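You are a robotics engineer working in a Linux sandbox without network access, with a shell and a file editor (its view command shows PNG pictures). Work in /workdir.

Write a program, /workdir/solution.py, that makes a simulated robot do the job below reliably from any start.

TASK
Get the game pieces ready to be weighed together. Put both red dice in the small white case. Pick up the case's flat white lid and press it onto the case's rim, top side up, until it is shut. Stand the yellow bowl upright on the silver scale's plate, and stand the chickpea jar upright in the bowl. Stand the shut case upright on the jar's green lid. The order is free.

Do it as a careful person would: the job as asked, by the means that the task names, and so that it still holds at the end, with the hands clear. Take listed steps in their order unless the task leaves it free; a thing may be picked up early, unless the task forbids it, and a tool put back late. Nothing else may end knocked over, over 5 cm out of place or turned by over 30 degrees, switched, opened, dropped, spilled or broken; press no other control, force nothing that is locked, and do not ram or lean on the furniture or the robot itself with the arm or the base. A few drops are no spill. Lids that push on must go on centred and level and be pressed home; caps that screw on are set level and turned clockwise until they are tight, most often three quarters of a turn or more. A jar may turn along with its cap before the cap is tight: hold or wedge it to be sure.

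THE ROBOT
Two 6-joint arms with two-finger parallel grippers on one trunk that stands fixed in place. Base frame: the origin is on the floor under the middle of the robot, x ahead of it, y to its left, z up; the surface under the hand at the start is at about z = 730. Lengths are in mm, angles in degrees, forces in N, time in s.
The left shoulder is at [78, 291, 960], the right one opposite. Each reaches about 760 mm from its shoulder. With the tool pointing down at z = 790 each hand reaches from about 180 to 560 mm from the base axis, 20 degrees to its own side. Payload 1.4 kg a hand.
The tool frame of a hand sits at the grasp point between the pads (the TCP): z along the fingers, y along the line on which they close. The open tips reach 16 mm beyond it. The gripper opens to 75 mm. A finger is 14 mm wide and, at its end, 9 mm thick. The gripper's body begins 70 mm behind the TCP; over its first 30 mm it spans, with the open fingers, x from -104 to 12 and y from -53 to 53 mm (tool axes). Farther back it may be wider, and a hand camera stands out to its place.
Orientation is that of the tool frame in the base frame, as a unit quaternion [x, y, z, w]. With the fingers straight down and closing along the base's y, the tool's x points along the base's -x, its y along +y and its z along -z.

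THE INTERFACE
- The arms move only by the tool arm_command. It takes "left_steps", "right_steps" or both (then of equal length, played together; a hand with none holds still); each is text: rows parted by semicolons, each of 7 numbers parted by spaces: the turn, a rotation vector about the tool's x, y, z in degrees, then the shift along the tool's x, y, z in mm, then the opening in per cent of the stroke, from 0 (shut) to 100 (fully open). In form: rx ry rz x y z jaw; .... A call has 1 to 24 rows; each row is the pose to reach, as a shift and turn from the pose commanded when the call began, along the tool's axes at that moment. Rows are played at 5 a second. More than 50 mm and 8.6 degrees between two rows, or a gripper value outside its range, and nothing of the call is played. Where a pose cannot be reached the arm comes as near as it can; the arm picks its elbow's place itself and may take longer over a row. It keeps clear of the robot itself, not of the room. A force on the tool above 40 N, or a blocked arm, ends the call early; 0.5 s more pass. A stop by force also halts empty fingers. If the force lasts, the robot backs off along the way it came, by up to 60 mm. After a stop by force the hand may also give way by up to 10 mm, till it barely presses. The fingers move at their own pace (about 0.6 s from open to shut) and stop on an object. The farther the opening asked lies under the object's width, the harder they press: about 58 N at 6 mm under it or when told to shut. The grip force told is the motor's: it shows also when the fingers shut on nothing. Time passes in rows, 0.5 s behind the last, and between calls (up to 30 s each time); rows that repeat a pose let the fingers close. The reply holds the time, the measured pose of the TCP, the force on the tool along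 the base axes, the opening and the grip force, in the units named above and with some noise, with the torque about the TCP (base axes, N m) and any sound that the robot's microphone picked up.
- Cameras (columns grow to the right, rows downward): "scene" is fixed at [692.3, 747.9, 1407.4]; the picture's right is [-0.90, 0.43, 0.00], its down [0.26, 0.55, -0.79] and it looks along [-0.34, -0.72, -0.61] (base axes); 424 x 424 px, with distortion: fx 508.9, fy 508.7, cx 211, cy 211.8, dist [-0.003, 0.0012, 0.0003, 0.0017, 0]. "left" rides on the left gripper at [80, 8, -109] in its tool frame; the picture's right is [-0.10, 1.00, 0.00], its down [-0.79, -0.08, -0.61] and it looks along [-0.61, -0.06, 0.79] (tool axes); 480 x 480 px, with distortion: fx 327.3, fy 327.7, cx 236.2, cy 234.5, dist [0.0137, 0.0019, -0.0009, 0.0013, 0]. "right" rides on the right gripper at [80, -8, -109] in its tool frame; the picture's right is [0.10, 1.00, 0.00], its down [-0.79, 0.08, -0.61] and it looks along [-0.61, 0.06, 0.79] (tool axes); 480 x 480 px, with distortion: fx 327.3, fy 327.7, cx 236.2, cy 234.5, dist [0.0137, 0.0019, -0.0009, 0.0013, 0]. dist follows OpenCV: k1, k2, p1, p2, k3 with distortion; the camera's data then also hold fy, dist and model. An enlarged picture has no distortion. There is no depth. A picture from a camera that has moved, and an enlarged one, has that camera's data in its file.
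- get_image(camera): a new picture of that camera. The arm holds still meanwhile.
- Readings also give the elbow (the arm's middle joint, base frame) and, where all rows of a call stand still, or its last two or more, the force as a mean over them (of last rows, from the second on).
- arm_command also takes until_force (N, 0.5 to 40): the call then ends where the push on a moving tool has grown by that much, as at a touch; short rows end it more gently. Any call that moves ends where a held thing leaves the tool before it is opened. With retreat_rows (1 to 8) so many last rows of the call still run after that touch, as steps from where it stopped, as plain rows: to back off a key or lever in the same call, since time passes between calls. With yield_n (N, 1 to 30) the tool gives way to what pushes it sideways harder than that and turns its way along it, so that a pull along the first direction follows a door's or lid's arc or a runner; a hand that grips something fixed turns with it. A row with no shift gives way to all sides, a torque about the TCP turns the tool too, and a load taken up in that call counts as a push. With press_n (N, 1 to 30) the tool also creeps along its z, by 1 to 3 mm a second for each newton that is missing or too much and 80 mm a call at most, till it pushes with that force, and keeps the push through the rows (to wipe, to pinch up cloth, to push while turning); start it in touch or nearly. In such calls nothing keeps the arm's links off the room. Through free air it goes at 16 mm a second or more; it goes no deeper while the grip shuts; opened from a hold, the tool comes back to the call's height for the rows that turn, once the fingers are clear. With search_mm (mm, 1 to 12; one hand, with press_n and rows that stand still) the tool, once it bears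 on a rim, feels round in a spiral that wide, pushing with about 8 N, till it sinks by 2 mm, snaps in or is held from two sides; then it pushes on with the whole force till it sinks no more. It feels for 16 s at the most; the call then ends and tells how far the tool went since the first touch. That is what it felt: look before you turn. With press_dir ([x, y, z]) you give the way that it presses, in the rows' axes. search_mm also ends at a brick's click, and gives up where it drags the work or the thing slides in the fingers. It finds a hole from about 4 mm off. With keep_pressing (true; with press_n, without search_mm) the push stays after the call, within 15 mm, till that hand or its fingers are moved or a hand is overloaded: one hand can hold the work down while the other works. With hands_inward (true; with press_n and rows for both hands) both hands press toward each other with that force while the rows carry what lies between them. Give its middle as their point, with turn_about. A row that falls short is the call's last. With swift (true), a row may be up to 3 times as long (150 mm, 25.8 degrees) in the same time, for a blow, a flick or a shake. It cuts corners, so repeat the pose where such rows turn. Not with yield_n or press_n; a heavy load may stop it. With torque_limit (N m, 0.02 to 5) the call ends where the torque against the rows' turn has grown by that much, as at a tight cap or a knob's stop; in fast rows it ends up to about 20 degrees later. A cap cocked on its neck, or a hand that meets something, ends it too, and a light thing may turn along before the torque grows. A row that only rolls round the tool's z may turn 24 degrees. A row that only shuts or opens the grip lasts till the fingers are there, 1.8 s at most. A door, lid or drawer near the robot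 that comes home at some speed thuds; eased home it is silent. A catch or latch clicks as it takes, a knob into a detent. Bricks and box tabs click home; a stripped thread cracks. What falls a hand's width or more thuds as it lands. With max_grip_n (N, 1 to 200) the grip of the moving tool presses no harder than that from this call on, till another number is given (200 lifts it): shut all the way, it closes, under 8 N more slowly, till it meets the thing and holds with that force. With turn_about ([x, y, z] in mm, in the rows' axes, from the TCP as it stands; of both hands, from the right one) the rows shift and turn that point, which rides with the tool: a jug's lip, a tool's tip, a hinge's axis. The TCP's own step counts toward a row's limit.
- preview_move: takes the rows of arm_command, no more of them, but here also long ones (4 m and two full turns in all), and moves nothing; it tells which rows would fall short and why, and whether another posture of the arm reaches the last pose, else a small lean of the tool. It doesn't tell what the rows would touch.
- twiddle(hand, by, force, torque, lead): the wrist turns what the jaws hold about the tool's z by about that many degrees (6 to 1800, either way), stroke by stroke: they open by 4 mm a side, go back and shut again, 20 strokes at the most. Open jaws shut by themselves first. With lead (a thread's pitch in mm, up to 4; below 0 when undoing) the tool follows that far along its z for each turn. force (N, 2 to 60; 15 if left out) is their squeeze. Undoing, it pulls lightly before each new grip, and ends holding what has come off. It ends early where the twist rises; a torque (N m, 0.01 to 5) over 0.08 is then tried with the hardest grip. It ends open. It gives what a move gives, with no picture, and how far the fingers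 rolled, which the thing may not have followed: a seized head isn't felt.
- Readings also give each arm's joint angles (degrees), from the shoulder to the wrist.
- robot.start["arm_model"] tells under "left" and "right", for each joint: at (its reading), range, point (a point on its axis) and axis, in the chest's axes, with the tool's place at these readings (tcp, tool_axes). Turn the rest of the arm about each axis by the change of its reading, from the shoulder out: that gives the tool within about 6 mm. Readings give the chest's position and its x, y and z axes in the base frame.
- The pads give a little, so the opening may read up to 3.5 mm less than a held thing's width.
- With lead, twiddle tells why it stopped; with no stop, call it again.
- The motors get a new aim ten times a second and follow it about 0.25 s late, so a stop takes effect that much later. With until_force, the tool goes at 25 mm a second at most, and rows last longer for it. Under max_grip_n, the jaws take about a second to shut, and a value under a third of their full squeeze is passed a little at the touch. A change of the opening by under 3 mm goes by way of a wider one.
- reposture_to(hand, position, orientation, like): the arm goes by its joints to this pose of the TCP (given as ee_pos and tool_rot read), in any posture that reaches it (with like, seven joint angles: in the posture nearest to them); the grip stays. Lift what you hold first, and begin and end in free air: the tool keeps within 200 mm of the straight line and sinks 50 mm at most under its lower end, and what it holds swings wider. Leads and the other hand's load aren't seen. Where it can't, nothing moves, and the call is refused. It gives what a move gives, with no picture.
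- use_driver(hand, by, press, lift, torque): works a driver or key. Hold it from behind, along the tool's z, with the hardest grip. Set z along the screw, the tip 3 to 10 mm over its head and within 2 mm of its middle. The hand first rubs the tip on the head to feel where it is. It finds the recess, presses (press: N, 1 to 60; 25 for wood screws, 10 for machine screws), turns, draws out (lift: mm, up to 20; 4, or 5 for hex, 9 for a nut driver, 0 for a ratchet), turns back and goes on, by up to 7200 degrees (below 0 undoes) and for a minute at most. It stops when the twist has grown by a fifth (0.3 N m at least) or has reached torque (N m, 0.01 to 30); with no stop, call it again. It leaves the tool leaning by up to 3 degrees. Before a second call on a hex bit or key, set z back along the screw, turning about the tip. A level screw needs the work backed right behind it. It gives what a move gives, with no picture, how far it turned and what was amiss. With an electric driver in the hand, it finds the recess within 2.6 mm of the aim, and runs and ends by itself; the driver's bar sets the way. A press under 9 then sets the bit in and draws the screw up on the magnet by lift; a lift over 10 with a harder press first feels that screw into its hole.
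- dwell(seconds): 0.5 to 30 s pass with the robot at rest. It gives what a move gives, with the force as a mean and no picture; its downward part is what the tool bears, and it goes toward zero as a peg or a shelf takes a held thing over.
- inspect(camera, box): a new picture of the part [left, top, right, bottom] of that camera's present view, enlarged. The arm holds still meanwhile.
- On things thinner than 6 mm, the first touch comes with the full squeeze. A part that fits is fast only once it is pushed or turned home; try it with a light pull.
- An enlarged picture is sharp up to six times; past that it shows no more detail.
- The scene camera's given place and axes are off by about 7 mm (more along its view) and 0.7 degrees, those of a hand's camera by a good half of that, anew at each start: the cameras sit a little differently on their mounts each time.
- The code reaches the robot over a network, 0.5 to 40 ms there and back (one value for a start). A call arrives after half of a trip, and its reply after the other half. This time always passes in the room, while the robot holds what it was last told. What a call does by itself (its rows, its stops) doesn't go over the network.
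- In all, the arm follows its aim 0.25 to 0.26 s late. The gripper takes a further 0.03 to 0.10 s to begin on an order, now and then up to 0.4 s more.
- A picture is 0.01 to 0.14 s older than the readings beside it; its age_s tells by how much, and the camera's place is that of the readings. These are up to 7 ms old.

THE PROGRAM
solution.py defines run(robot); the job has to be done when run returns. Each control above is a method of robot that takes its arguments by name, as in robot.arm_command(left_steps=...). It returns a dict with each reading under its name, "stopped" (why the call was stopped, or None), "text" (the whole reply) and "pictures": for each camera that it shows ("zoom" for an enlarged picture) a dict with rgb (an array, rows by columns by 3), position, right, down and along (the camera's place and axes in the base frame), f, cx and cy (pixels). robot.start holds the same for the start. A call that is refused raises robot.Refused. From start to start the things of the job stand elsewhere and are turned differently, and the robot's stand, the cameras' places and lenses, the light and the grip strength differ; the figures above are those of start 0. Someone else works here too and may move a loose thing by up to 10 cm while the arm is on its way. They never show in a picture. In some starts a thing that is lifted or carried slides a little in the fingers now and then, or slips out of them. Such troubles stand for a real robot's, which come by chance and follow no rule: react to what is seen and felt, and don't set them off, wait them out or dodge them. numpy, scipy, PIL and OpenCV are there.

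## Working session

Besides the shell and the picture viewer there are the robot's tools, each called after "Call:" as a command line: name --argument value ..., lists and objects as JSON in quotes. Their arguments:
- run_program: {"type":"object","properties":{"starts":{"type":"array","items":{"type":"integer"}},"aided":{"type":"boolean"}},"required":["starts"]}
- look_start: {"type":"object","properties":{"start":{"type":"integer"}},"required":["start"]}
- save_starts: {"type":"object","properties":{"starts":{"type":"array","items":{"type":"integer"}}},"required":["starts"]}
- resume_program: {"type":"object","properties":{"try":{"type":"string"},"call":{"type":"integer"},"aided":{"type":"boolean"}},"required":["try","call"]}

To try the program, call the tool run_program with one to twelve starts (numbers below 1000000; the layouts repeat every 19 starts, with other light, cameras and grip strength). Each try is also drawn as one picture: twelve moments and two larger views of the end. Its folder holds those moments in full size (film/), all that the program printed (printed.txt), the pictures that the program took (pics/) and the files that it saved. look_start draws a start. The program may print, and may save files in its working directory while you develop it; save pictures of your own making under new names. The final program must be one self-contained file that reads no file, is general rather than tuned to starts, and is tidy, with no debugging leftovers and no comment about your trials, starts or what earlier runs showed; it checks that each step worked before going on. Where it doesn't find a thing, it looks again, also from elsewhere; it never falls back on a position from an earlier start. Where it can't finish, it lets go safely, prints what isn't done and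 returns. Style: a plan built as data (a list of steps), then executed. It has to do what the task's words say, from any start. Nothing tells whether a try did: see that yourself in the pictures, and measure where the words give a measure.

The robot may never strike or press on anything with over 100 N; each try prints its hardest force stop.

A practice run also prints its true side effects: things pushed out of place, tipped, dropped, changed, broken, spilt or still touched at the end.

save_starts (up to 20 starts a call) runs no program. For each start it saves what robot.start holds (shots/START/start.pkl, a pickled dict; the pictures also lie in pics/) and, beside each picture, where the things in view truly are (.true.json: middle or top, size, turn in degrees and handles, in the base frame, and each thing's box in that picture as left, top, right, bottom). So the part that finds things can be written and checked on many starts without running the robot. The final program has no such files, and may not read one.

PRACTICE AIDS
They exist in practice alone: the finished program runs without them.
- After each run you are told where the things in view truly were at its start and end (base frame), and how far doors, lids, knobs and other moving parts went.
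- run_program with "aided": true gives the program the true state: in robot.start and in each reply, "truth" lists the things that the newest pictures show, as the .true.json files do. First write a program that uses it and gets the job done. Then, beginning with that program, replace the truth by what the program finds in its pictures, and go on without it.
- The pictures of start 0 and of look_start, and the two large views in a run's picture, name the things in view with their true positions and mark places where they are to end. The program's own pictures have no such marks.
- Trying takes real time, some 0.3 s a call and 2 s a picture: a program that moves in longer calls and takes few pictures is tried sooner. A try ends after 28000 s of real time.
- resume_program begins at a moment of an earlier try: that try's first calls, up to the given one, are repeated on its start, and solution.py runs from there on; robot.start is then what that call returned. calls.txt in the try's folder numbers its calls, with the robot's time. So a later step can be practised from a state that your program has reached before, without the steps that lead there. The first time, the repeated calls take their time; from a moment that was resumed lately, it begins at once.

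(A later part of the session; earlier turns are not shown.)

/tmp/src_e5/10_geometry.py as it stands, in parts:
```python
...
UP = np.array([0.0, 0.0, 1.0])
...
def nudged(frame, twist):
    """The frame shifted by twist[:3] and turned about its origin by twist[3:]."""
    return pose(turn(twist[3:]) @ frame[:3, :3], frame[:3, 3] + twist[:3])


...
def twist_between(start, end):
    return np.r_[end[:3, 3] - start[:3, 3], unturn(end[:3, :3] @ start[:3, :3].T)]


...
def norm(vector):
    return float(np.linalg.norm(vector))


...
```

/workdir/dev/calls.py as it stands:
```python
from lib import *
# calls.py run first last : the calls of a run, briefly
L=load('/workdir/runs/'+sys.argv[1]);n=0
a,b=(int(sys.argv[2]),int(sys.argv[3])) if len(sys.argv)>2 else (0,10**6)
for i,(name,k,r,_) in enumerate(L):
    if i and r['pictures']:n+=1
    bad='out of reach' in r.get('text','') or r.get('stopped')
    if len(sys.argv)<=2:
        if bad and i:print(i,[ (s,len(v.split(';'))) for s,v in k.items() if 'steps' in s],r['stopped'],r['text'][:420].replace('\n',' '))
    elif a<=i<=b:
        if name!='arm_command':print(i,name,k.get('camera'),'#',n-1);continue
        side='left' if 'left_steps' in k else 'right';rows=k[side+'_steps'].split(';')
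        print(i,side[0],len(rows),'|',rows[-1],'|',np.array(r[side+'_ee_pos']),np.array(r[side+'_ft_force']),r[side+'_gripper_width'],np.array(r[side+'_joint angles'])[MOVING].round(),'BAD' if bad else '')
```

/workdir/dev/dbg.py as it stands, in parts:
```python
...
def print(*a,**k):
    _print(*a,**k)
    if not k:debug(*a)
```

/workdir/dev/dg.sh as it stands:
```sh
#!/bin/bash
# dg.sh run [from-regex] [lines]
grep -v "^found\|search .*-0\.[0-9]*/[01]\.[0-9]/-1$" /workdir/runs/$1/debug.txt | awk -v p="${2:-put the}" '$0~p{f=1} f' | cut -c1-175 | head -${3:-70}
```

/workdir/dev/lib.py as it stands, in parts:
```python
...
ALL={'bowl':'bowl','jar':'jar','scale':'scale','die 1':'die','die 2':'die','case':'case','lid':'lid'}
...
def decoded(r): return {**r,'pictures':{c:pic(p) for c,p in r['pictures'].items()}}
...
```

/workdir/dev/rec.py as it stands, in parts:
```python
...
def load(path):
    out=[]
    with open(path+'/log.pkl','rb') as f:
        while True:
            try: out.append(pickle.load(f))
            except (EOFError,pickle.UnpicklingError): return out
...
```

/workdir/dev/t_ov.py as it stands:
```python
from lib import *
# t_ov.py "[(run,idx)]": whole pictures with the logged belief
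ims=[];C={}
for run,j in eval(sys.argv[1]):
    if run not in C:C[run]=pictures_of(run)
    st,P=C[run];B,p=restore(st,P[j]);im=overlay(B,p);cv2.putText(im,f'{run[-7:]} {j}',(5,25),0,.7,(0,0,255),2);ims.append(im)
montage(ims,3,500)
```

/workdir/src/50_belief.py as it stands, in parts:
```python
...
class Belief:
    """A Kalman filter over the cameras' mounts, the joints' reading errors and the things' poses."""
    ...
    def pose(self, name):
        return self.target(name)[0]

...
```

Call:
run_program --starts '[40,44,47,48,50,51,53,55,56,57,58,60]' --aided true

```text
start 40: the program ran to its end; ended at 357 s after 345 calls; force stops 0; side effects: none; picture: runs/020_start40/film.png
truly, at the start (base frame, mm): dice middle [378.0, -119.0, 738.0], turned 159.0 degrees; small case middle [324.0, -57.0, 765.0], turned 17.0 degrees; dice middle [279.0, 55.0, 738.0], turned 111.0 degrees; bowl middle [453.0, -367.0, 758.0], turned 41.0 degrees; kitchen scale pan top [572.0, -145.0, 748.0], turned -135.0 degrees; chickpea jar middle [462.0, 138.0, 784.0], turned 108.0 degrees; chickpea jar lid middle [462.0, 138.0, 834.0], turned 108.0 degrees; small case lid middle [426.0, 30.0, 735.0], turned -135.0 degrees; kitchen scale tare button middle [460.0, -110.0, 749.0], slid to -0.0 (shut 0.0, open 2.0)
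truly, at the end (base frame, mm): small case middle [566.0, -139.0, 902.0], turned 14.0 degrees; bowl middle [569.0, -140.0, 776.0], turned 28.0 degrees; kitchen scale pan top [572.0, -145.0, 748.0], turned -135.0 degrees; chickpea jar middle [573.0, -139.0, 809.0], turned 76.0 degrees; chickpea jar lid middle [573.0, -139.0, 859.0], turned 76.0 degrees; small case lid middle [566.0, -139.0, 937.0], turned -167.0 degrees; kitchen scale tare button middle [460.0, -110.0, 749.0], slid to -0.0 (shut 0.0, open 2.0)
truly, parts that move: kitchen scale tare button slides from 0 (shut) to 2 (open) mm: -0 at the start, -0 to -0 on the way, -0 at the end
put the first die in the case
put the second die in the case
press the lid onto the case
stand the bowl on the scale
stand the jar in the bowl
stand the case on the jar
the job is done

start 44: the program ran to its end; ended at 336 s after 323 calls; force stops 0; side effects: none; picture: runs/020_start44/film.png
truly, at the start (base frame, mm): dice middle [190.0, -87.0, 738.0], turned -41.0 degrees; small case middle [389.0, 81.0, 765.0], turned -140.0 degrees; dice middle [399.0, 11.0, 738.0], turned 19.0 degrees; bowl middle [372.0, -329.0, 758.0], turned 151.0 degrees; kitchen scale pan top [598.0, -132.0, 748.0], turned -135.0 degrees; chickpea jar middle [547.0, 154.0, 784.0], turned 177.0 degrees; chickpea jar lid middle [547.0, 154.0, 834.0], turned 177.0 degrees; kitchen scale tare button middle [485.0, -97.0, 749.0], slid to -0.0 (shut 0.0, open 2.0); small case lid middle [452.0, 43.0, 735.0], turned -135.0 degrees; kitchen scale middle [585.0, -119.0, 739.0], turned -135.0 degrees
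truly, at the end (base frame, mm): small case middle [608.0, -132.0, 902.0], turned -167.0 degrees; bowl middle [602.0, -132.0, 776.0], turned -151.0 degrees; chickpea jar middle [604.0, -132.0, 809.0], turned 148.0 degrees; chickpea jar lid middle [604.0, -132.0, 859.0], turned 148.0 degrees
truly, parts that move: kitchen scale tare button slides from 0 (shut) to 2 (open) mm: -0 at the start, -0 to -0 on the way, -0 at the end
put the first die in the case
  trouble: the die 1 is not where it was
put the first die in the case
put the second die in the case
press the lid onto the case
stand the bowl on the scale
stand the jar in the bowl
stand the case on the jar
the job is done

start 47: the program ran to its end; ended at 312 s after 296 calls; force stops 0; side effects: none; picture: runs/020_start47/film.png
truly, at the start (base frame, mm): dice middle [377.0, -160.0, 738.0], turned -32.0 degrees; small case middle [467.0, -202.0, 765.0], turned -20.0 degrees; dice middle [533.0, -185.0, 738.0], turned -41.0 degrees; bowl middle [188.0, -518.0, 758.0], turned -77.0 degrees; kitchen scale pan top [539.0, -507.0, 748.0], turned -180.0 degrees; chickpea jar middle [716.0, -175.0, 784.0], turned 64.0 degrees; chickpea jar lid middle [716.0, -175.0, 834.0], turned 64.0 degrees; kitchen scale tare button middle [484.0, -403.0, 749.0], slid to -0.0 (shut 0.0, open 2.0); kitchen scale middle [539.0, -489.0, 739.0], turned -180.0 degrees; small case lid middle [560.0, -280.0, 735.0], turned -180.0 degrees
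truly, at the end (base frame, mm): small case middle [542.0, -507.0, 902.0], turned -24.0 degrees; bowl middle [540.0, -507.0, 776.0], turned -72.0 degrees; kitchen scale pan top [539.0, -507.0, 748.0], turned -180.0 degrees; chickpea jar middle [541.0, -507.0, 809.0], turned 22.0 degrees; chickpea jar lid middle [541.0, -507.0, 859.0], turned 22.0 degrees; small case lid middle [542.0, -507.0, 937.0], turned 157.0 degrees; kitchen scale tare button middle [484.0, -403.0, 749.0], slid to -0.0 (shut 0.0, open 2.0); kitchen scale middle [539.0, -489.0, 739.0], turned -180.0 degrees
truly, parts that move: kitchen scale tare button slides from 0 (shut) to 2 (open) mm: -0 at the start, -0 to -0 on the way, -0 at the end
put the first die in the case
put the second die in the case
press the lid onto the case
stand the bowl on the scale
stand the jar in the bowl
stand the case on the jar
the job is done

start 48: the program ran to its end; ended at 330 s after 317 calls; force stops 0; side effects: none; picture: runs/020_start48/film.png
truly, at the start (base frame, mm): dice middle [362.0, -39.0, 738.0], turned -152.0 degrees; small case middle [409.0, -171.0, 765.0], turned 26.0 degrees; dice middle [278.0, -121.0, 738.0], turned -131.0 degrees; bowl middle [649.0, -185.0, 758.0], turned 8.0 degrees; kitchen scale pan top [607.0, 3.0, 748.0], turned -90.0 degrees; chickpea jar middle [472.0, 169.0, 784.0], turned -74.0 degrees; chickpea jar lid middle [472.0, 169.0, 834.0], turned -74.0 degrees; small case lid middle [380.0, 24.0, 735.0], turned -90.0 degrees; kitchen scale tare button middle [503.0, -52.0, 749.0], slid to -0.0 (shut 0.0, open 2.0); kitchen scale middle [589.0, 3.0, 739.0], turned -90.0 degrees
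truly, at the end (base frame, mm): small case middle [605.0, -2.0, 902.0], turned 23.0 degrees; bowl middle [602.0, 1.0, 776.0], turned 15.0 degrees; kitchen scale pan top [607.0, 3.0, 748.0], turned -90.0 degrees; chickpea jar middle [605.0, -1.0, 809.0], turned -82.0 degrees; chickpea jar lid middle [605.0, -1.0, 859.0], turned -82.0 degrees
truly, parts that move: kitchen scale tare button slides from 0 (shut) to 2 (open) mm: -0 at the start, -0 to -0 on the way, -0 at the end
put the first die in the case
put the second die in the case
press the lid onto the case
stand the bowl on the scale
stand the jar in the bowl
stand the case on the jar
the job is done

start 50: the program ran to its end; ended at 322 s after 301 calls; force stops 0; side effects: none; picture: runs/020_start50/film.png
truly, at the start (base frame, mm): dice middle [380.0, -38.0, 738.0], turned 73.0 degrees; small case middle [351.0, -100.0, 765.0], turned -133.0 degrees; dice middle [320.0, -47.0, 738.0], turned -143.0 degrees; bowl middle [395.0, -247.0, 758.0], turned -40.0 degrees; kitchen scale pan top [569.0, -148.0, 748.0], turned -135.0 degrees; chickpea jar middle [597.0, 223.0, 784.0], turned -114.0 degrees; chickpea jar lid middle [597.0, 223.0, 834.0], turned -115.0 degrees; kitchen scale tare button middle [456.0, -114.0, 749.0], slid to -0.0 (shut 0.0, open 2.0); small case lid middle [423.0, 27.0, 735.0], turned -135.0 degrees; kitchen scale middle [556.0, -136.0, 739.0], turned -135.0 degrees
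truly, at the end (base frame, mm): small case middle [571.0, -151.0, 902.0], turned -165.0 degrees; bowl middle [566.0, -149.0, 776.0], turned -60.0 degrees; kitchen scale pan top [569.0, -148.0, 748.0], turned -135.0 degrees; chickpea jar middle [569.0, -151.0, 809.0], turned -156.0 degrees; chickpea jar lid middle [569.0, -151.0, 859.0], turned -156.0 degrees; small case lid middle [571.0, -151.0, 937.0], turned -164.0 degrees
truly, parts that move: kitchen scale tare button slides from 0 (shut) to 2 (open) mm: -0 at the start, -0 to -0 on the way, -0 at the end
put the first die in the case
put the second die in the case
press the lid onto the case
stand the bowl on the scale
stand the jar in the bowl
stand the case on the jar
the job is done

start 51: the program ran to its end; ended at 336 s after 313 calls; force stops 0; side effects: none; picture: runs/020_start51/film.png
truly, at the start (base frame, mm): dice middle [569.0, 93.0, 738.0], turned -67.0 degrees; small case middle [489.0, 23.0, 765.0], turned -127.0 degrees; dice middle [523.0, 300.0, 738.0], turned 150.0 degrees; bowl middle [390.0, -171.0, 758.0], turned -62.0 degrees; kitchen scale pan top [724.0, 7.0, 748.0], turned -135.0 degrees; chickpea jar middle [742.0, 325.0, 784.0], turned 96.0 degrees; chickpea jar lid middle [742.0, 325.0, 834.0], turned 96.0 degrees; small case lid middle [578.0, 182.0, 735.0], turned -135.0 degrees; kitchen scale tare button middle [612.0, 42.0, 749.0], slid to -0.0 (shut 0.0, open 2.0)
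truly, at the end (base frame, mm): small case middle [705.0, 24.0, 902.0], turned -153.0 degrees; bowl middle [697.0, 20.0, 776.0], turned -33.0 degrees; kitchen scale pan top [724.0, 7.0, 748.0], turned -135.0 degrees; chickpea jar middle [699.0, 20.0, 809.0], turned 66.0 degrees; chickpea jar lid middle [699.0, 20.0, 859.0], turned 66.0 degrees
truly, parts that move: kitchen scale tare button slides from 0 (shut) to 2 (open) mm: -0 at the start, -0 to -0 on the way, -0 at the end
put the first die in the case
put the second die in the case
press the lid onto the case
stand the bowl on the scale
stand the jar in the bowl
stand the case on the jar
the job is done

start 53: the program ran to its end; ended at 348 s after 314 calls; force stops 0; side effects: none; picture: runs/020_start53/film.png
truly, at the start (base frame, mm): dice middle [379.0, 20.0, 738.0], turned -128.0 degrees; small case middle [402.0, -32.0, 765.0], turned -120.0 degrees; dice middle [477.0, 54.0, 738.0], turned 9.0 degrees; bowl middle [472.0, -193.0, 758.0], turned -79.0 degrees; kitchen scale pan top [690.0, -27.0, 748.0], turned -135.0 degrees; chickpea jar middle [551.0, 292.0, 784.0], turned -26.0 degrees; chickpea jar lid middle [551.0, 292.0, 834.0], turned -26.0 degrees; small case lid middle [544.0, 149.0, 735.0], turned -135.0 degrees; kitchen scale tare button middle [578.0, 8.0, 749.0], slid to -0.0 (shut 0.0, open 2.0)
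truly, at the end (base frame, mm): small case middle [688.0, -25.0, 902.0], turned -156.0 degrees; bowl middle [682.0, -28.0, 776.0], turned -50.0 degrees; chickpea jar middle [685.0, -29.0, 809.0], turned -49.0 degrees; chickpea jar lid middle [685.0, -29.0, 859.0], turned -49.0 degrees
truly, parts that move: kitchen scale tare button slides from 0 (shut) to 2 (open) mm: -0 at the start, -0 to -0 on the way, -0 at the end
put the first die in the case
put the second die in the case
press the lid onto the case
stand the bowl on the scale
stand the jar in the bowl
stand the case on the jar
the job is done

start 55: the program ran to its end; ended at 350 s after 309 calls; force stops 0; side effects: none; picture: runs/020_start55/film.png
truly, at the start (base frame, mm): dice middle [397.0, -42.0, 738.0], turned -159.0 degrees; small case middle [364.0, 38.0, 765.0], turned 122.0 degrees; dice middle [416.0, 195.0, 738.0], turned 171.0 degrees; bowl middle [368.0, -243.0, 758.0], turned 15.0 degrees; kitchen scale pan top [658.0, -59.0, 748.0], turned -135.0 degrees; chickpea jar middle [620.0, 268.0, 784.0], turned -39.0 degrees; chickpea jar lid middle [620.0, 268.0, 834.0], turned -39.0 degrees; kitchen scale tare button middle [545.0, -25.0, 749.0], slid to -0.0 (shut 0.0, open 2.0); small case lid middle [512.0, 116.0, 735.0], turned -135.0 degrees; kitchen scale middle [645.0, -47.0, 739.0], turned -135.0 degrees
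truly, at the end (base frame, mm): small case middle [664.0, -59.0, 902.0], turned 114.0 degrees; bowl middle [661.0, -60.0, 776.0], turned -40.0 degrees; kitchen scale pan top [658.0, -59.0, 748.0], turned -135.0 degrees; chickpea jar middle [664.0, -61.0, 809.0], turned -76.0 degrees; chickpea jar lid middle [664.0, -61.0, 859.0], turned -76.0 degrees
truly, parts that move: kitchen scale tare button slides from 0 (shut) to 2 (open) mm: -0 at the start, -0 to -0 on the way, -0 at the end
put the first die in the case
put the second die in the case
press the lid onto the case
stand the bowl on the scale
stand the jar in the bowl
stand the case on the jar
the job is done

start 56: the program ran to its end; ended at 363 s after 319 calls; force stops 0; side effects: none; picture: runs/020_start56/film.png
truly, at the start (base frame, mm): dice middle [383.0, 57.0, 738.0], turned -177.0 degrees; small case middle [418.0, -2.0, 765.0], turned 14.0 degrees; dice middle [537.0, 180.0, 738.0], turned 132.0 degrees; bowl middle [580.0, -249.0, 758.0], turned -112.0 degrees; kitchen scale pan top [736.0, -51.0, 748.0], turned -135.0 degrees; chickpea jar middle [778.0, 279.0, 784.0], turned 139.0 degrees; chickpea jar lid middle [778.0, 279.0, 834.0], turned 139.0 degrees; small case lid middle [590.0, 124.0, 735.0], turned -135.0 degrees
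truly, at the end (base frame, mm): small case middle [713.0, -61.0, 902.0], turned 23.0 degrees; bowl middle [709.0, -59.0, 776.0], turned -80.0 degrees; kitchen scale pan top [736.0, -51.0, 748.0], turned -135.0 degrees; chickpea jar middle [710.0, -63.0, 809.0], turned 113.0 degrees; chickpea jar lid middle [710.0, -63.0, 859.0], turned 113.0 degrees
truly, parts that move: kitchen scale tare button slides from 0 (shut) to 2 (open) mm: -0 at the start, -0 to -0 on the way, -0 at the end
put the first die in the case
put the second die in the case
press the lid onto the case
stand the bowl on the scale
stand the jar in the bowl
stand the case on the jar
the job is done

start 57: the program ran to its end; ended at 357 s after 327 calls; force stops 0; side effects: none; picture: runs/020_start57/film.png
truly, at the start (base frame, mm): dice middle [227.0, 29.0, 738.0], turned -3.0 degrees; small case middle [392.0, -15.0, 765.0], turned 104.0 degrees; dice middle [419.0, 227.0, 738.0], turned 85.0 degrees; bowl middle [511.0, -261.0, 758.0], turned -19.0 degrees; kitchen scale pan top [648.0, -68.0, 748.0], turned -135.0 degrees; chickpea jar middle [631.0, 216.0, 784.0], turned -16.0 degrees; chickpea jar lid middle [631.0, 216.0, 834.0], turned -16.0 degrees; small case lid middle [503.0, 107.0, 735.0], turned -135.0 degrees; kitchen scale tare button middle [536.0, -34.0, 749.0], slid to -0.0 (shut 0.0, open 2.0); kitchen scale middle [636.0, -56.0, 739.0], turned -135.0 degrees
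truly, at the end (base frame, mm): small case middle [653.0, -71.0, 902.0], turned 23.0 degrees; bowl middle [648.0, -70.0, 776.0], turned -80.0 degrees; kitchen scale pan top [648.0, -68.0, 748.0], turned -135.0 degrees; chickpea jar middle [651.0, -71.0, 809.0], turned -31.0 degrees; chickpea jar lid middle [651.0, -71.0, 859.0], turned -31.0 degrees
truly, parts that move: kitchen scale tare button slides from 0 (shut) to 2 (open) mm: -0 at the start, -0 to -0 on the way, -0 at the end
put the first die in the case
put the second die in the case
press the lid onto the case
stand the bowl on the scale
stand the jar in the bowl
stand the case on the jar
the job is done

start 58: the program ran to its end; ended at 328 s after 309 calls; force stops 0; side effects: none; picture: runs/020_start58/film.png
truly, at the start (base frame, mm): dice middle [447.0, -85.0, 738.0], turned 146.0 degrees; small case middle [416.0, -215.0, 765.0], turned 162.0 degrees; dice middle [479.0, -16.0, 738.0], turned -151.0 degrees; bowl middle [550.0, -281.0, 758.0], turned 25.0 degrees; kitchen scale pan top [647.0, -21.0, 748.0], turned -90.0 degrees; chickpea jar middle [418.0, 277.0, 784.0], turned 75.0 degrees; chickpea jar lid middle [418.0, 277.0, 834.0], turned 75.0 degrees; small case lid middle [420.0, 0.0, 735.0], turned -90.0 degrees; kitchen scale tare button middle [543.0, -76.0, 749.0], slid to -0.0 (shut 0.0, open 2.0)
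truly, at the end (base frame, mm): small case middle [653.0, -27.0, 902.0], turned -154.0 degrees; bowl middle [646.0, -24.0, 776.0], turned 35.0 degrees; kitchen scale pan top [647.0, -21.0, 748.0], turned -90.0 degrees; chickpea jar middle [648.0, -26.0, 809.0], turned 32.0 degrees; chickpea jar lid middle [648.0, -26.0, 859.0], turned 32.0 degrees
truly, parts that move: kitchen scale tare button slides from 0 (shut) to 2 (open) mm: -0 at the start, -0 to -0 on the way, -0 at the end
put the first die in the case
put the second die in the case
press the lid onto the case
stand the bowl on the scale
stand the jar in the bowl
stand the case on the jar
the job is done

start 60: the program ran to its end; ended at 395 s after 359 calls; force stops 0; side effects: none; picture: runs/020_start60/film.png
truly, at the start (base frame, mm): dice middle [430.0, -49.0, 738.0], turned -94.0 degrees; small case middle [387.0, -28.0, 765.0], turned 31.0 degrees; dice middle [542.0, 229.0, 738.0], turned -114.0 degrees; bowl middle [528.0, -289.0, 758.0], turned -14.0 degrees; kitchen scale pan top [680.0, -37.0, 748.0], turned -135.0 degrees; chickpea jar middle [759.0, 218.0, 784.0], turned 116.0 degrees; chickpea jar lid middle [759.0, 218.0, 834.0], turned 116.0 degrees; small case lid middle [535.0, 139.0, 735.0], turned -135.0 degrees; kitchen scale tare button middle [568.0, -2.0, 749.0], slid to -0.0 (shut 0.0, open 2.0)
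truly, at the end (base frame, mm): small case middle [674.0, -34.0, 902.0], turned 25.0 degrees; bowl middle [674.0, -34.0, 776.0], turned 28.0 degrees; kitchen scale pan top [680.0, -37.0, 748.0], turned -135.0 degrees; chickpea jar middle [676.0, -35.0, 809.0], turned 101.0 degrees; chickpea jar lid middle [676.0, -35.0, 859.0], turned 101.0 degrees
truly, parts that move: kitchen scale tare button slides from 0 (shut) to 2 (open) mm: -0 at the start, -0 to -0 on the way, -0 at the end
put the first die in the case
put the second die in the case
press the lid onto the case
stand the bowl on the scale
stand the jar in the bowl
stand the case on the jar
the job is done
```

```bash
cd /workdir; cp -r src /tmp/src_e9; cd runs; grep -H "trouble" 01[5-9]_*/debug.txt 020_*/debug.txt | sed 's/debug.txt: *trouble://' | cut -c1-110 | awk '{k=$0; sub(/^[^ ]* /,"",k); gsub(/[0-9]+/,"N",k); c[k]++; s[k]=s[k]" "substr($1,2,length($1)-2)} END{for(k in c)print c[k],k,"::",substr(s[k],1,120)}' | sort -rn; ../dev/dg.sh 019_start54 "stand the jar" 30; ../dev/dg.sh 020_start44 "put the first" 24; grep -h rocked 020_*/debug.txt | tr '\n' ';'
```

```text
10 the lid did not come down where it should ::  18_start33 18_start33 18_start33 18_start33 18_start33 18_start33 18_start33 18_start33 18_start33 18_start33
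9 the lid did not snap home ::  15_start9 18_start27 18_start33 18_start33 18_start34 18_start35 18_start35 18_start35 18_start35
8 the die N is not where it was ::  15_start7 18_start21 18_start21 18_start21 18_start22 19_start42 19_start43 20_start44
7 there is no free way ::  15_start3 19_start44 19_start44 19_start44 19_start44 19_start44 19_start44
7 the scale is not where it was ::  15_start5 15_start5 15_start5 15_start5 15_start5 15_start5 19_start40
5 stopped in row N (right hand): the force on the tool passed its limit at N N (the readings are f ::  19_start48 19_start48 19_start48 19_start48 19_start48
5 no grip takes the bowl to the scale ::  19_start47 19_start47 19_start47 19_start47 19_start47
4 the bowl is not where it was ::  18_start27 18_start34 18_start36 19_start47
2 can't find the scale ::  19_start40 19_start40
1 the jar needed another grip ::  15_start18
1 the jar is not where it was ::  18_start21
1 the fingers did not get round the die N ::  15_start5
1 the case stands badly on the jar ::  18_start21
1 the case is not where it was ::  18_start33
1 the case did not come down where it should ::  18_start30
1 stopped in row N (right hand): the arm was blocked; the commanded pose is now the measured one ::  19_start40
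1 stopped in row N (left hand): the held thing left the tool; the commanded pose is now the measure ::  19_start54
1 stopped in row N (left hand): the force on the tool passed its limit at N N (the readings are fr ::  18_start36
stand the jar in the bowl
pick jar left [504.4 -16.8 838.1   2.8  -0.  -25.    0. ]
   #63 l bowl+0.86/0.3/1 jar+0.92/0.8/7
   #64 l bowl+0.88/0.3/1 jar+0.87/0.8/1
  at grasp [ 1.  -0.5  0.9 -0.  -0.8 -0.3] [-3.6  0.   1.3]
   TRUTH jar [550, 153, 784] yaw -124 tilt 0 err [ 1.2 -2.5 -0. ]
  width 56.0
   #65 l jar+0.90/0.7/4
   TRUTH jar [547, 153, 811] yaw -124 tilt 1 err [ 1.5 -0.5  2.2]
  trouble: stopped in row 7 (left hand): the held thing left the tool; the commanded pose is now the measured one
   #66 s scale+0.74/0.8/2 bowl+1.00/0.8/1
   #67 l bowl+0.98/0.5/1
   #68 s scale+0.78/0.8/2 bowl+0.99/0.8/1
   #69 s search jar+0.80/1.0/1
stand the jar in the bowl
pick jar right [618.9  38.1 840.4  -7.   -0.  -10.    0. ]
   #70 r jar+0.88/0.9/4
   #71 r jar+0.92/0.9/3
  at grasp [ 1.   0.6 -0.1 -0.   0.1  0.5] [-6.4 -4.7  0.2]
   TRUTH jar [552, 88, 784] yaw -139 tilt 0 err [ 1.8 -2.4  0. ]
  width 56.5
   #72 r jar+0.86/0.8/6
   TRUTH jar [550, 86, 813] yaw -139 tilt 1 err [ 2.9 -2.2  5.7]
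   #73 r bowl+1.00/0.7/1 jar+0.51/0.8/0
   #74 s bowl+0.96/0.8/3 jar+0.72/0.6/4
   #75 r bowl+1.00/0.4/4 jar+0.73/0.8/3
   TRUTH bowl [591, -122, 776] yaw -45 tilt 0 err [ 2.1 -4.4 -1.6] | jar [592, -122, 825] yaw -153 tilt 1 err [ 0.2 -3.7  0.9]
   lower 9 [-2.3 -1.2 -1.7 -0.1  0.7 -0. ] [-1.5 -1.   2. ]
   bear 1 0.4 [-2.5 -0.8  4.4] []
   TRUTH jar [596, -120, 809] yaw -153 tilt 1 err [ 0.2 -4.5 -0. ]
put the first die in the case
pick die 1 right [243.4  59.3 753.3 -71.5   0.   40.    0. ]
   #10 r die 1-0.07/1.0/-1
   #11 r die 1-0.00/1.0/-1 (again)-0.07/1.0/-1
   #12 s die 1+1.00/0.4/0
   #13 r die 1-0.00/1.0/-1
   #14 r die 1-0.00/1.0/-1 (again)-0.00/1.0/-1
  trouble: the die 1 is not where it was
   #15 s scale+0.82/1.0/4 bowl+0.85/1.0/2 jar+0.94/1.0/1 lid+0.75/1.0/1 case+0.91/1.0/2
   #16 r 
   #17 r die 1+0.51/1.0/1
put the first die in the case
pick die 1 left [410.6 -71.8 753.2  74.9  -0.   60.   -0. ]
   #18 l die 1+1.00/1.0/0
   #19 l die 1+0.94/1.0/6
   #20 l die 1+1.00/1.0/1
   #21 l die 1+0.94/1.0/0
  at grasp [-2.5  3.6 -6.2  1.   0.4 -0.1] [ 5.8 -3.8  4.5]
   TRUTH die 1 [190, -87, 738] yaw -41 tilt 0 err [-5.1 -3.1  0. ]
   touch 11.0
  width 20.9
   #22 l die 1+0.98/0.9/2
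   #23 l die 1+0.99/0.9/1
   TRUTH die 1 [189, -87, 770] yaw -41 tilt 0 err [-3.9 -3.8  0.1]
   rocked -1.7 [0. 0. 0.];   rocked -0.5 [0. 0. 0.];   rocked 0.3 [0. 0. 0.];   rocked 0.4 [0. 0. 0.];   rocked 0.2 [0. 0. 0.];   rocked -0.1 [0. 0. 0.];   rocked 1.5 [0. 0. 0.];   rocked -0.3 [0. 0. 0.];   rocked 1.1 [0. 0. 0.];   rocked 0.3 [0. 0. 0.];   rocked 1.2 [0. 0. 0.];   rocked -4.9 [0. 0. 0.];   rocked -0.3 [ 0.4 -0.6  0. ];
```

```bash
cd /workdir/dev; python3 t_ov.py "[('020_start44',j) for j in (10,13,12,20,21,22)]"; python3 calls.py 020_start44 26 50 | cut -c1-190
```

```text
26 inspect right # 17
27 r 9 | -8.45 -3.68 -1.24 16.12 -0.89 -154.13 53.33 | [227.2 -98.6 993.4] [-0.9 -0.3 -2.5] 40.1 [36.  5. 99. 79. 80. 48.] 
28 r 11 | 5.06 -15.90 17.76 -103.22 -311.06 -48.46 53.33 | [ 269.3 -428.3  996.1] [ 2.3 -0.9  1.6] 40.1 [-32.  -1. 102.  74.  90.  -2.] 
29 l 3 | 0.00 0.00 0.00 0.00 0.00 0.00 53.33 | [256.2 451.6 998.4] [2.  0.9 0.7] 40.0 [-37.  -8. 107.  67.  90.  -5.] 
30 l 21 | -1.15 40.79 28.30 370.23 -441.07 111.11 53.33 | [214.2 -94.7 799.1] [-2.1  3.5  0.6] 40.0 [55. 60. 65. 68. 66. 57.] 
31 get_image left # 18
32 inspect left # 19
33 l 4 | 1.42 0.50 0.01 2.69 -1.02 32.81 53.33 | [ 200.3 -100.7  772.3] [-1.5  3.1  0.8] 40.0 [56. 61. 71. 60. 65. 59.] 
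34 l 2 | -0.40 0.43 -0.02 1.52 2.47 1.71 53.33 | [198.4 -99.  770.4] [ 1.8 -0.7  0.3] 40.0 [56. 61. 71. 59. 65. 59.] 
35 get_image left # 20
36 inspect left # 21
37 l 2 | -0.21 0.09 0.04 2.11 0.46 1.45 53.33 | [194.9 -96.9 767.5] [-1.7  1.5  0.6] 40.0 [57. 61. 72. 59. 65. 59.] 
38 l 2 | 0.16 -0.01 0.19 0.30 -1.70 -2.14 53.33 | [195.7 -98.4 769.5] [-2.8  3.7  1.4] 40.0 [57. 61. 72. 59. 65. 59.] 
39 l 6 | 0.19 0.07 0.01 1.09 0.55 26.22 53.33 | [ 184.9 -103.2  753.2] [ 2.  -1.4  1.5] 40.0 [58. 62. 73. 55. 64. 60.] 
40 l 3 | -0.13 0.12 -0.46 -0.78 2.99 5.17 53.33 | [ 184.9 -103.5  753.1] [ 5.8 -3.8  4.5] 40.0 [58. 61. 74. 54. 64. 61.] 
41 l 4 | 1.03 -1.22 0.75 -0.68 -5.94 -13.81 53.33 | [ 185.9 -103.2  753.9] [0.3 0.8 1.1] 40.0 [58. 61. 75. 54. 64. 60.] 
42 l 2 | 0.00 0.00 0.00 1.14 -0.16 -2.22 53.33 | [ 185.9 -103.2  754.1] [-1.1  0.7 -0.4] 40.0 [58. 61. 75. 54. 64. 60.] 
43 l 2 | 0.00 0.00 0.00 1.14 -0.16 -2.22 53.33 | [ 185.5 -102.7  754.5] [ 0.8 -0.9 -1.1] 40.0 [58. 61. 75. 54. 64. 60.] 
44 l 2 | 0.05 -0.08 0.09 0.95 -0.48 -2.30 53.33 | [ 185.1 -101.4  755.1] [ 1.   1.2 -1.6] 40.0 [58. 61. 75. 55. 64. 60.] 
45 l 3 | 0.00 0.00 0.00 0.00 0.00 0.00 0.00 | [ 185.1 -101.5  755.2] [ 2.4 -1.4 -0.7] 20.9 [58. 61. 75. 55. 64. 60.] 
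46 l 6 | -0.02 0.00 -0.01 16.21 -1.46 -30.78 0.00 | [184.3 -99.7 787. ] [ 1.  -0.4 -2.1] 20.9 [58. 57. 74. 59. 64. 60.] 
47 get_image left # 22
48 inspect left # 23
49 l 23 | 37.98 0.22 -72.41 -202.75 152.78 -201.34 0.00 | [443.   80.1 877.3] [-0.7 -0.5  2.3] 20.9 [ 14.  32.  98.  41.  60. 102.] 
50 get_image left # 24
```

View /workdir/pics/m.png

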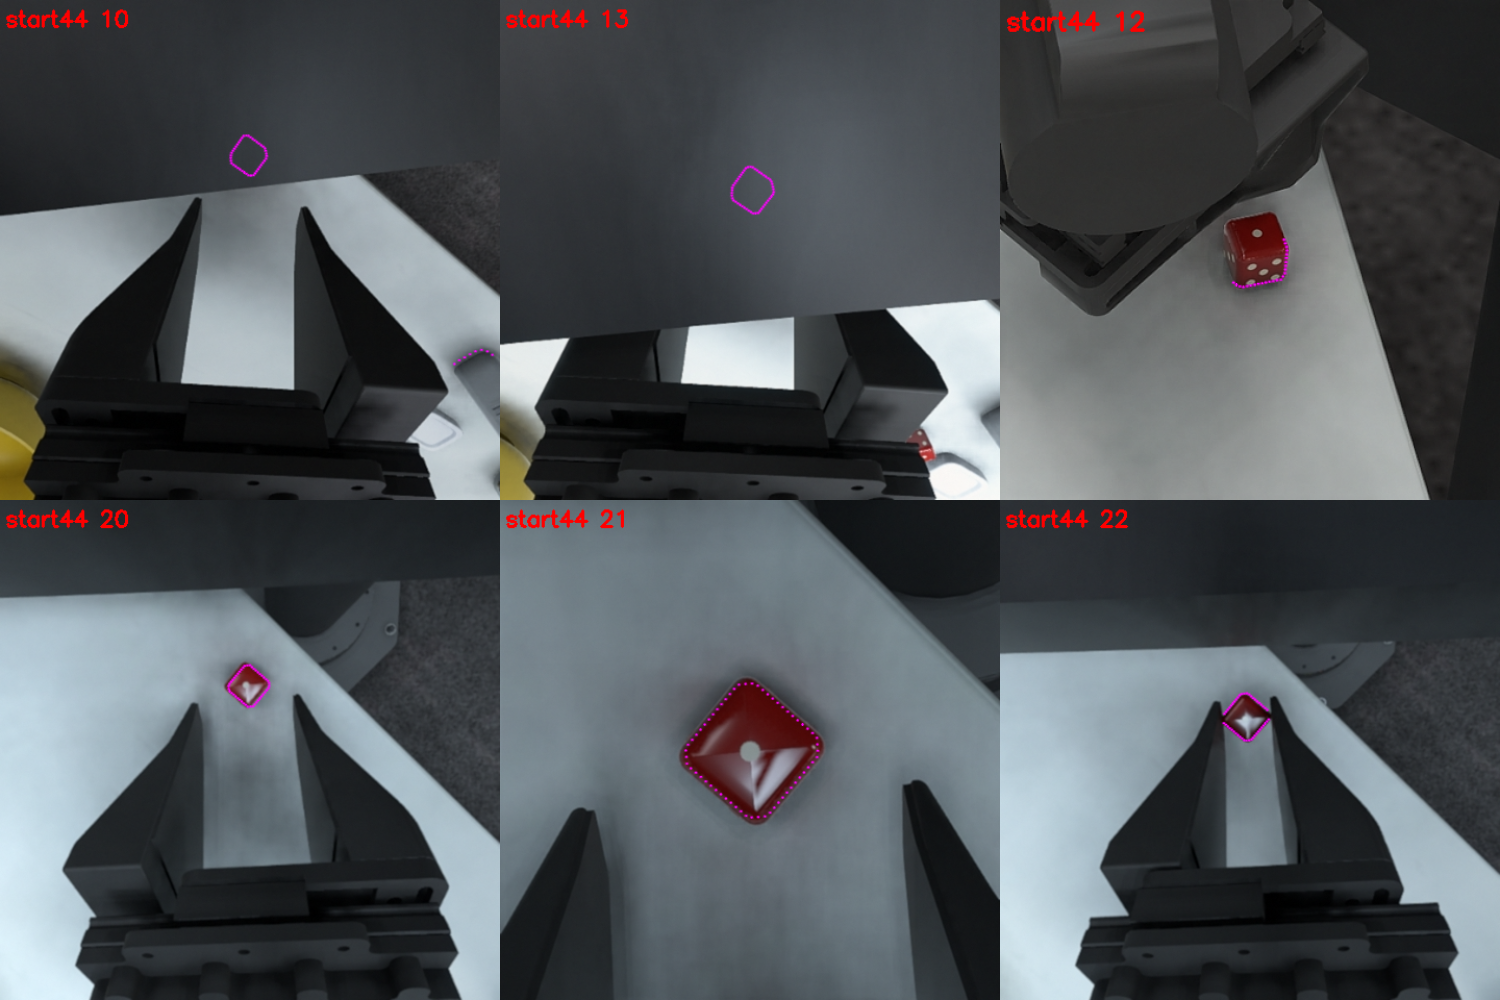

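```bash
cd /workdir/dev; cat > t_slide.py <<'EOF'
from lib import *
import collections
S=collections.defaultdict(list)
for d in sorted(sum((glob.glob('/workdir/runs/'+g) for g in sys.argv[1:]),[])):
    L=load(d);st=decoded(L[0][2]);B=Belief(st,ALL);seq=[];cur=None;n=-1
    for name,k,r,_ in L[1:]:
        if not r['pictures']:continue
        n+=1;b=r['belief'];held=[(a,t) for a,t in b['things'].items() if t[2]]
        if not held:cur=None;continue
        a,t=held[0];loc=nudged(t[1],b['state'][B.slots[a]]);loc=loc@pose(None,UP*{'jar':104,'case':58,'lid':4,'bowl':28}.get(a,8))
        if cur is None or cur[0]!=a:cur=(a,[]);seq.append(cur)
        cur[1].append((n,loc))
    for a,ls in seq:
        if len(ls)<3:continue
        t=twist_between(ls[0][1],ls[-1][1]);tw=np.array([twist_between(ls[1][1],x) for _,x in ls[1:]]);m=np.abs(tw).max(0)
        S[a.split()[0]].append(np.r_[np.abs(t),m])
        if norm(t[[0,2]])>6 or abs(t[4])>6 or norm(m[[0,2]])>4.5 or m[4]>5:print(d[-11:],a,ls[0][0],'total',t.round(1),'after first look',m.round(1))
for a in S:print(a,len(S[a]),np.percentile(S[a],90,axis=0).round(1))
EOF
python3 t_slide.py '018_*' '019_*' '020_*'; grep -l "left the tool\|slipped" ../runs/*/printed.txt
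```

```text
018_start21 bowl 85 total [ 6.4 -2.2  1.7 -1.5 -1.1  1.9] after first look [6.4 2.3 3.7 2.2 3.  2.1]
018_start22 bowl 71 total [ 3.4 -0.7 -1.8 -0.7 -7.  -1.5] after first look [0.7 0.2 0.7 1.1 0.5 0.4]
018_start34 bowl 80 total [ 2.2  0.2 -2.7  1.6 -6.8  2.1] after first look [0.6 0.3 0.5 0.4 0.8 0.9]
019_start48 bowl 59 total [ 8.   1.6 16.1 -0.1  3.  -0.1] after first look [1.8 0.6 1.8 0.4 0.9 0.8]
019_start49 jar 67 total [ 8.8  0.   1.3  0.1 -2.7 -0.1] after first look [1.7 0.1 0.5 0.3 1.  0.4]
019_start52 bowl 57 total [-1.1  0.3  4.   1.2 -1.5  0.4] after first look [2.2 0.3 4.  0.3 0.8 0.5]
020_start57 bowl 57 total [-6.5 -1.2 -0.2 -0.2  2.2  1.7] after first look [0.3 0.3 0.3 0.5 0.8 0.4]
die 72 [0.9 1.3 0.  0.  0.  0.5 1.1 1.3 0.  0.  0.  0.6]
lid 35 [0.1 0.  0.1 0.  0.1 0.  0.1 0.  0.1 0.  0.  0. ]
bowl 34 [5.6 1.6 2.6 1.5 4.9 2.  2.  0.6 1.9 1.  1.8 0.9]
jar 33 [3.5 0.9 2.6 1.  1.5 1.2 1.6 0.9 2.  0.6 1.2 0.7]
case 33 [0.2 0.  0.1 0.  0.  0.  0.1 0.  0.1 0.  0.  0. ]
../runs/014_start1/printed.txt
../runs/019_start54/printed.txt
```

```bash
cd /workdir; ls; wc -l src/*.py
```

```text
dev
pics
runs
shots
solution.py
src
start0
tab.py
  137 src/10_geometry.py
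   93 src/20_shapes.py
  262 src/30_vision.py
   88 src/40_chain.py
  273 src/50_belief.py
  280 src/60_arm.py
  136 src/70_eyes.py
   46 src/75_grips.py
  380 src/80_job.py
  160 src/90_plan.py
 1855 total
```

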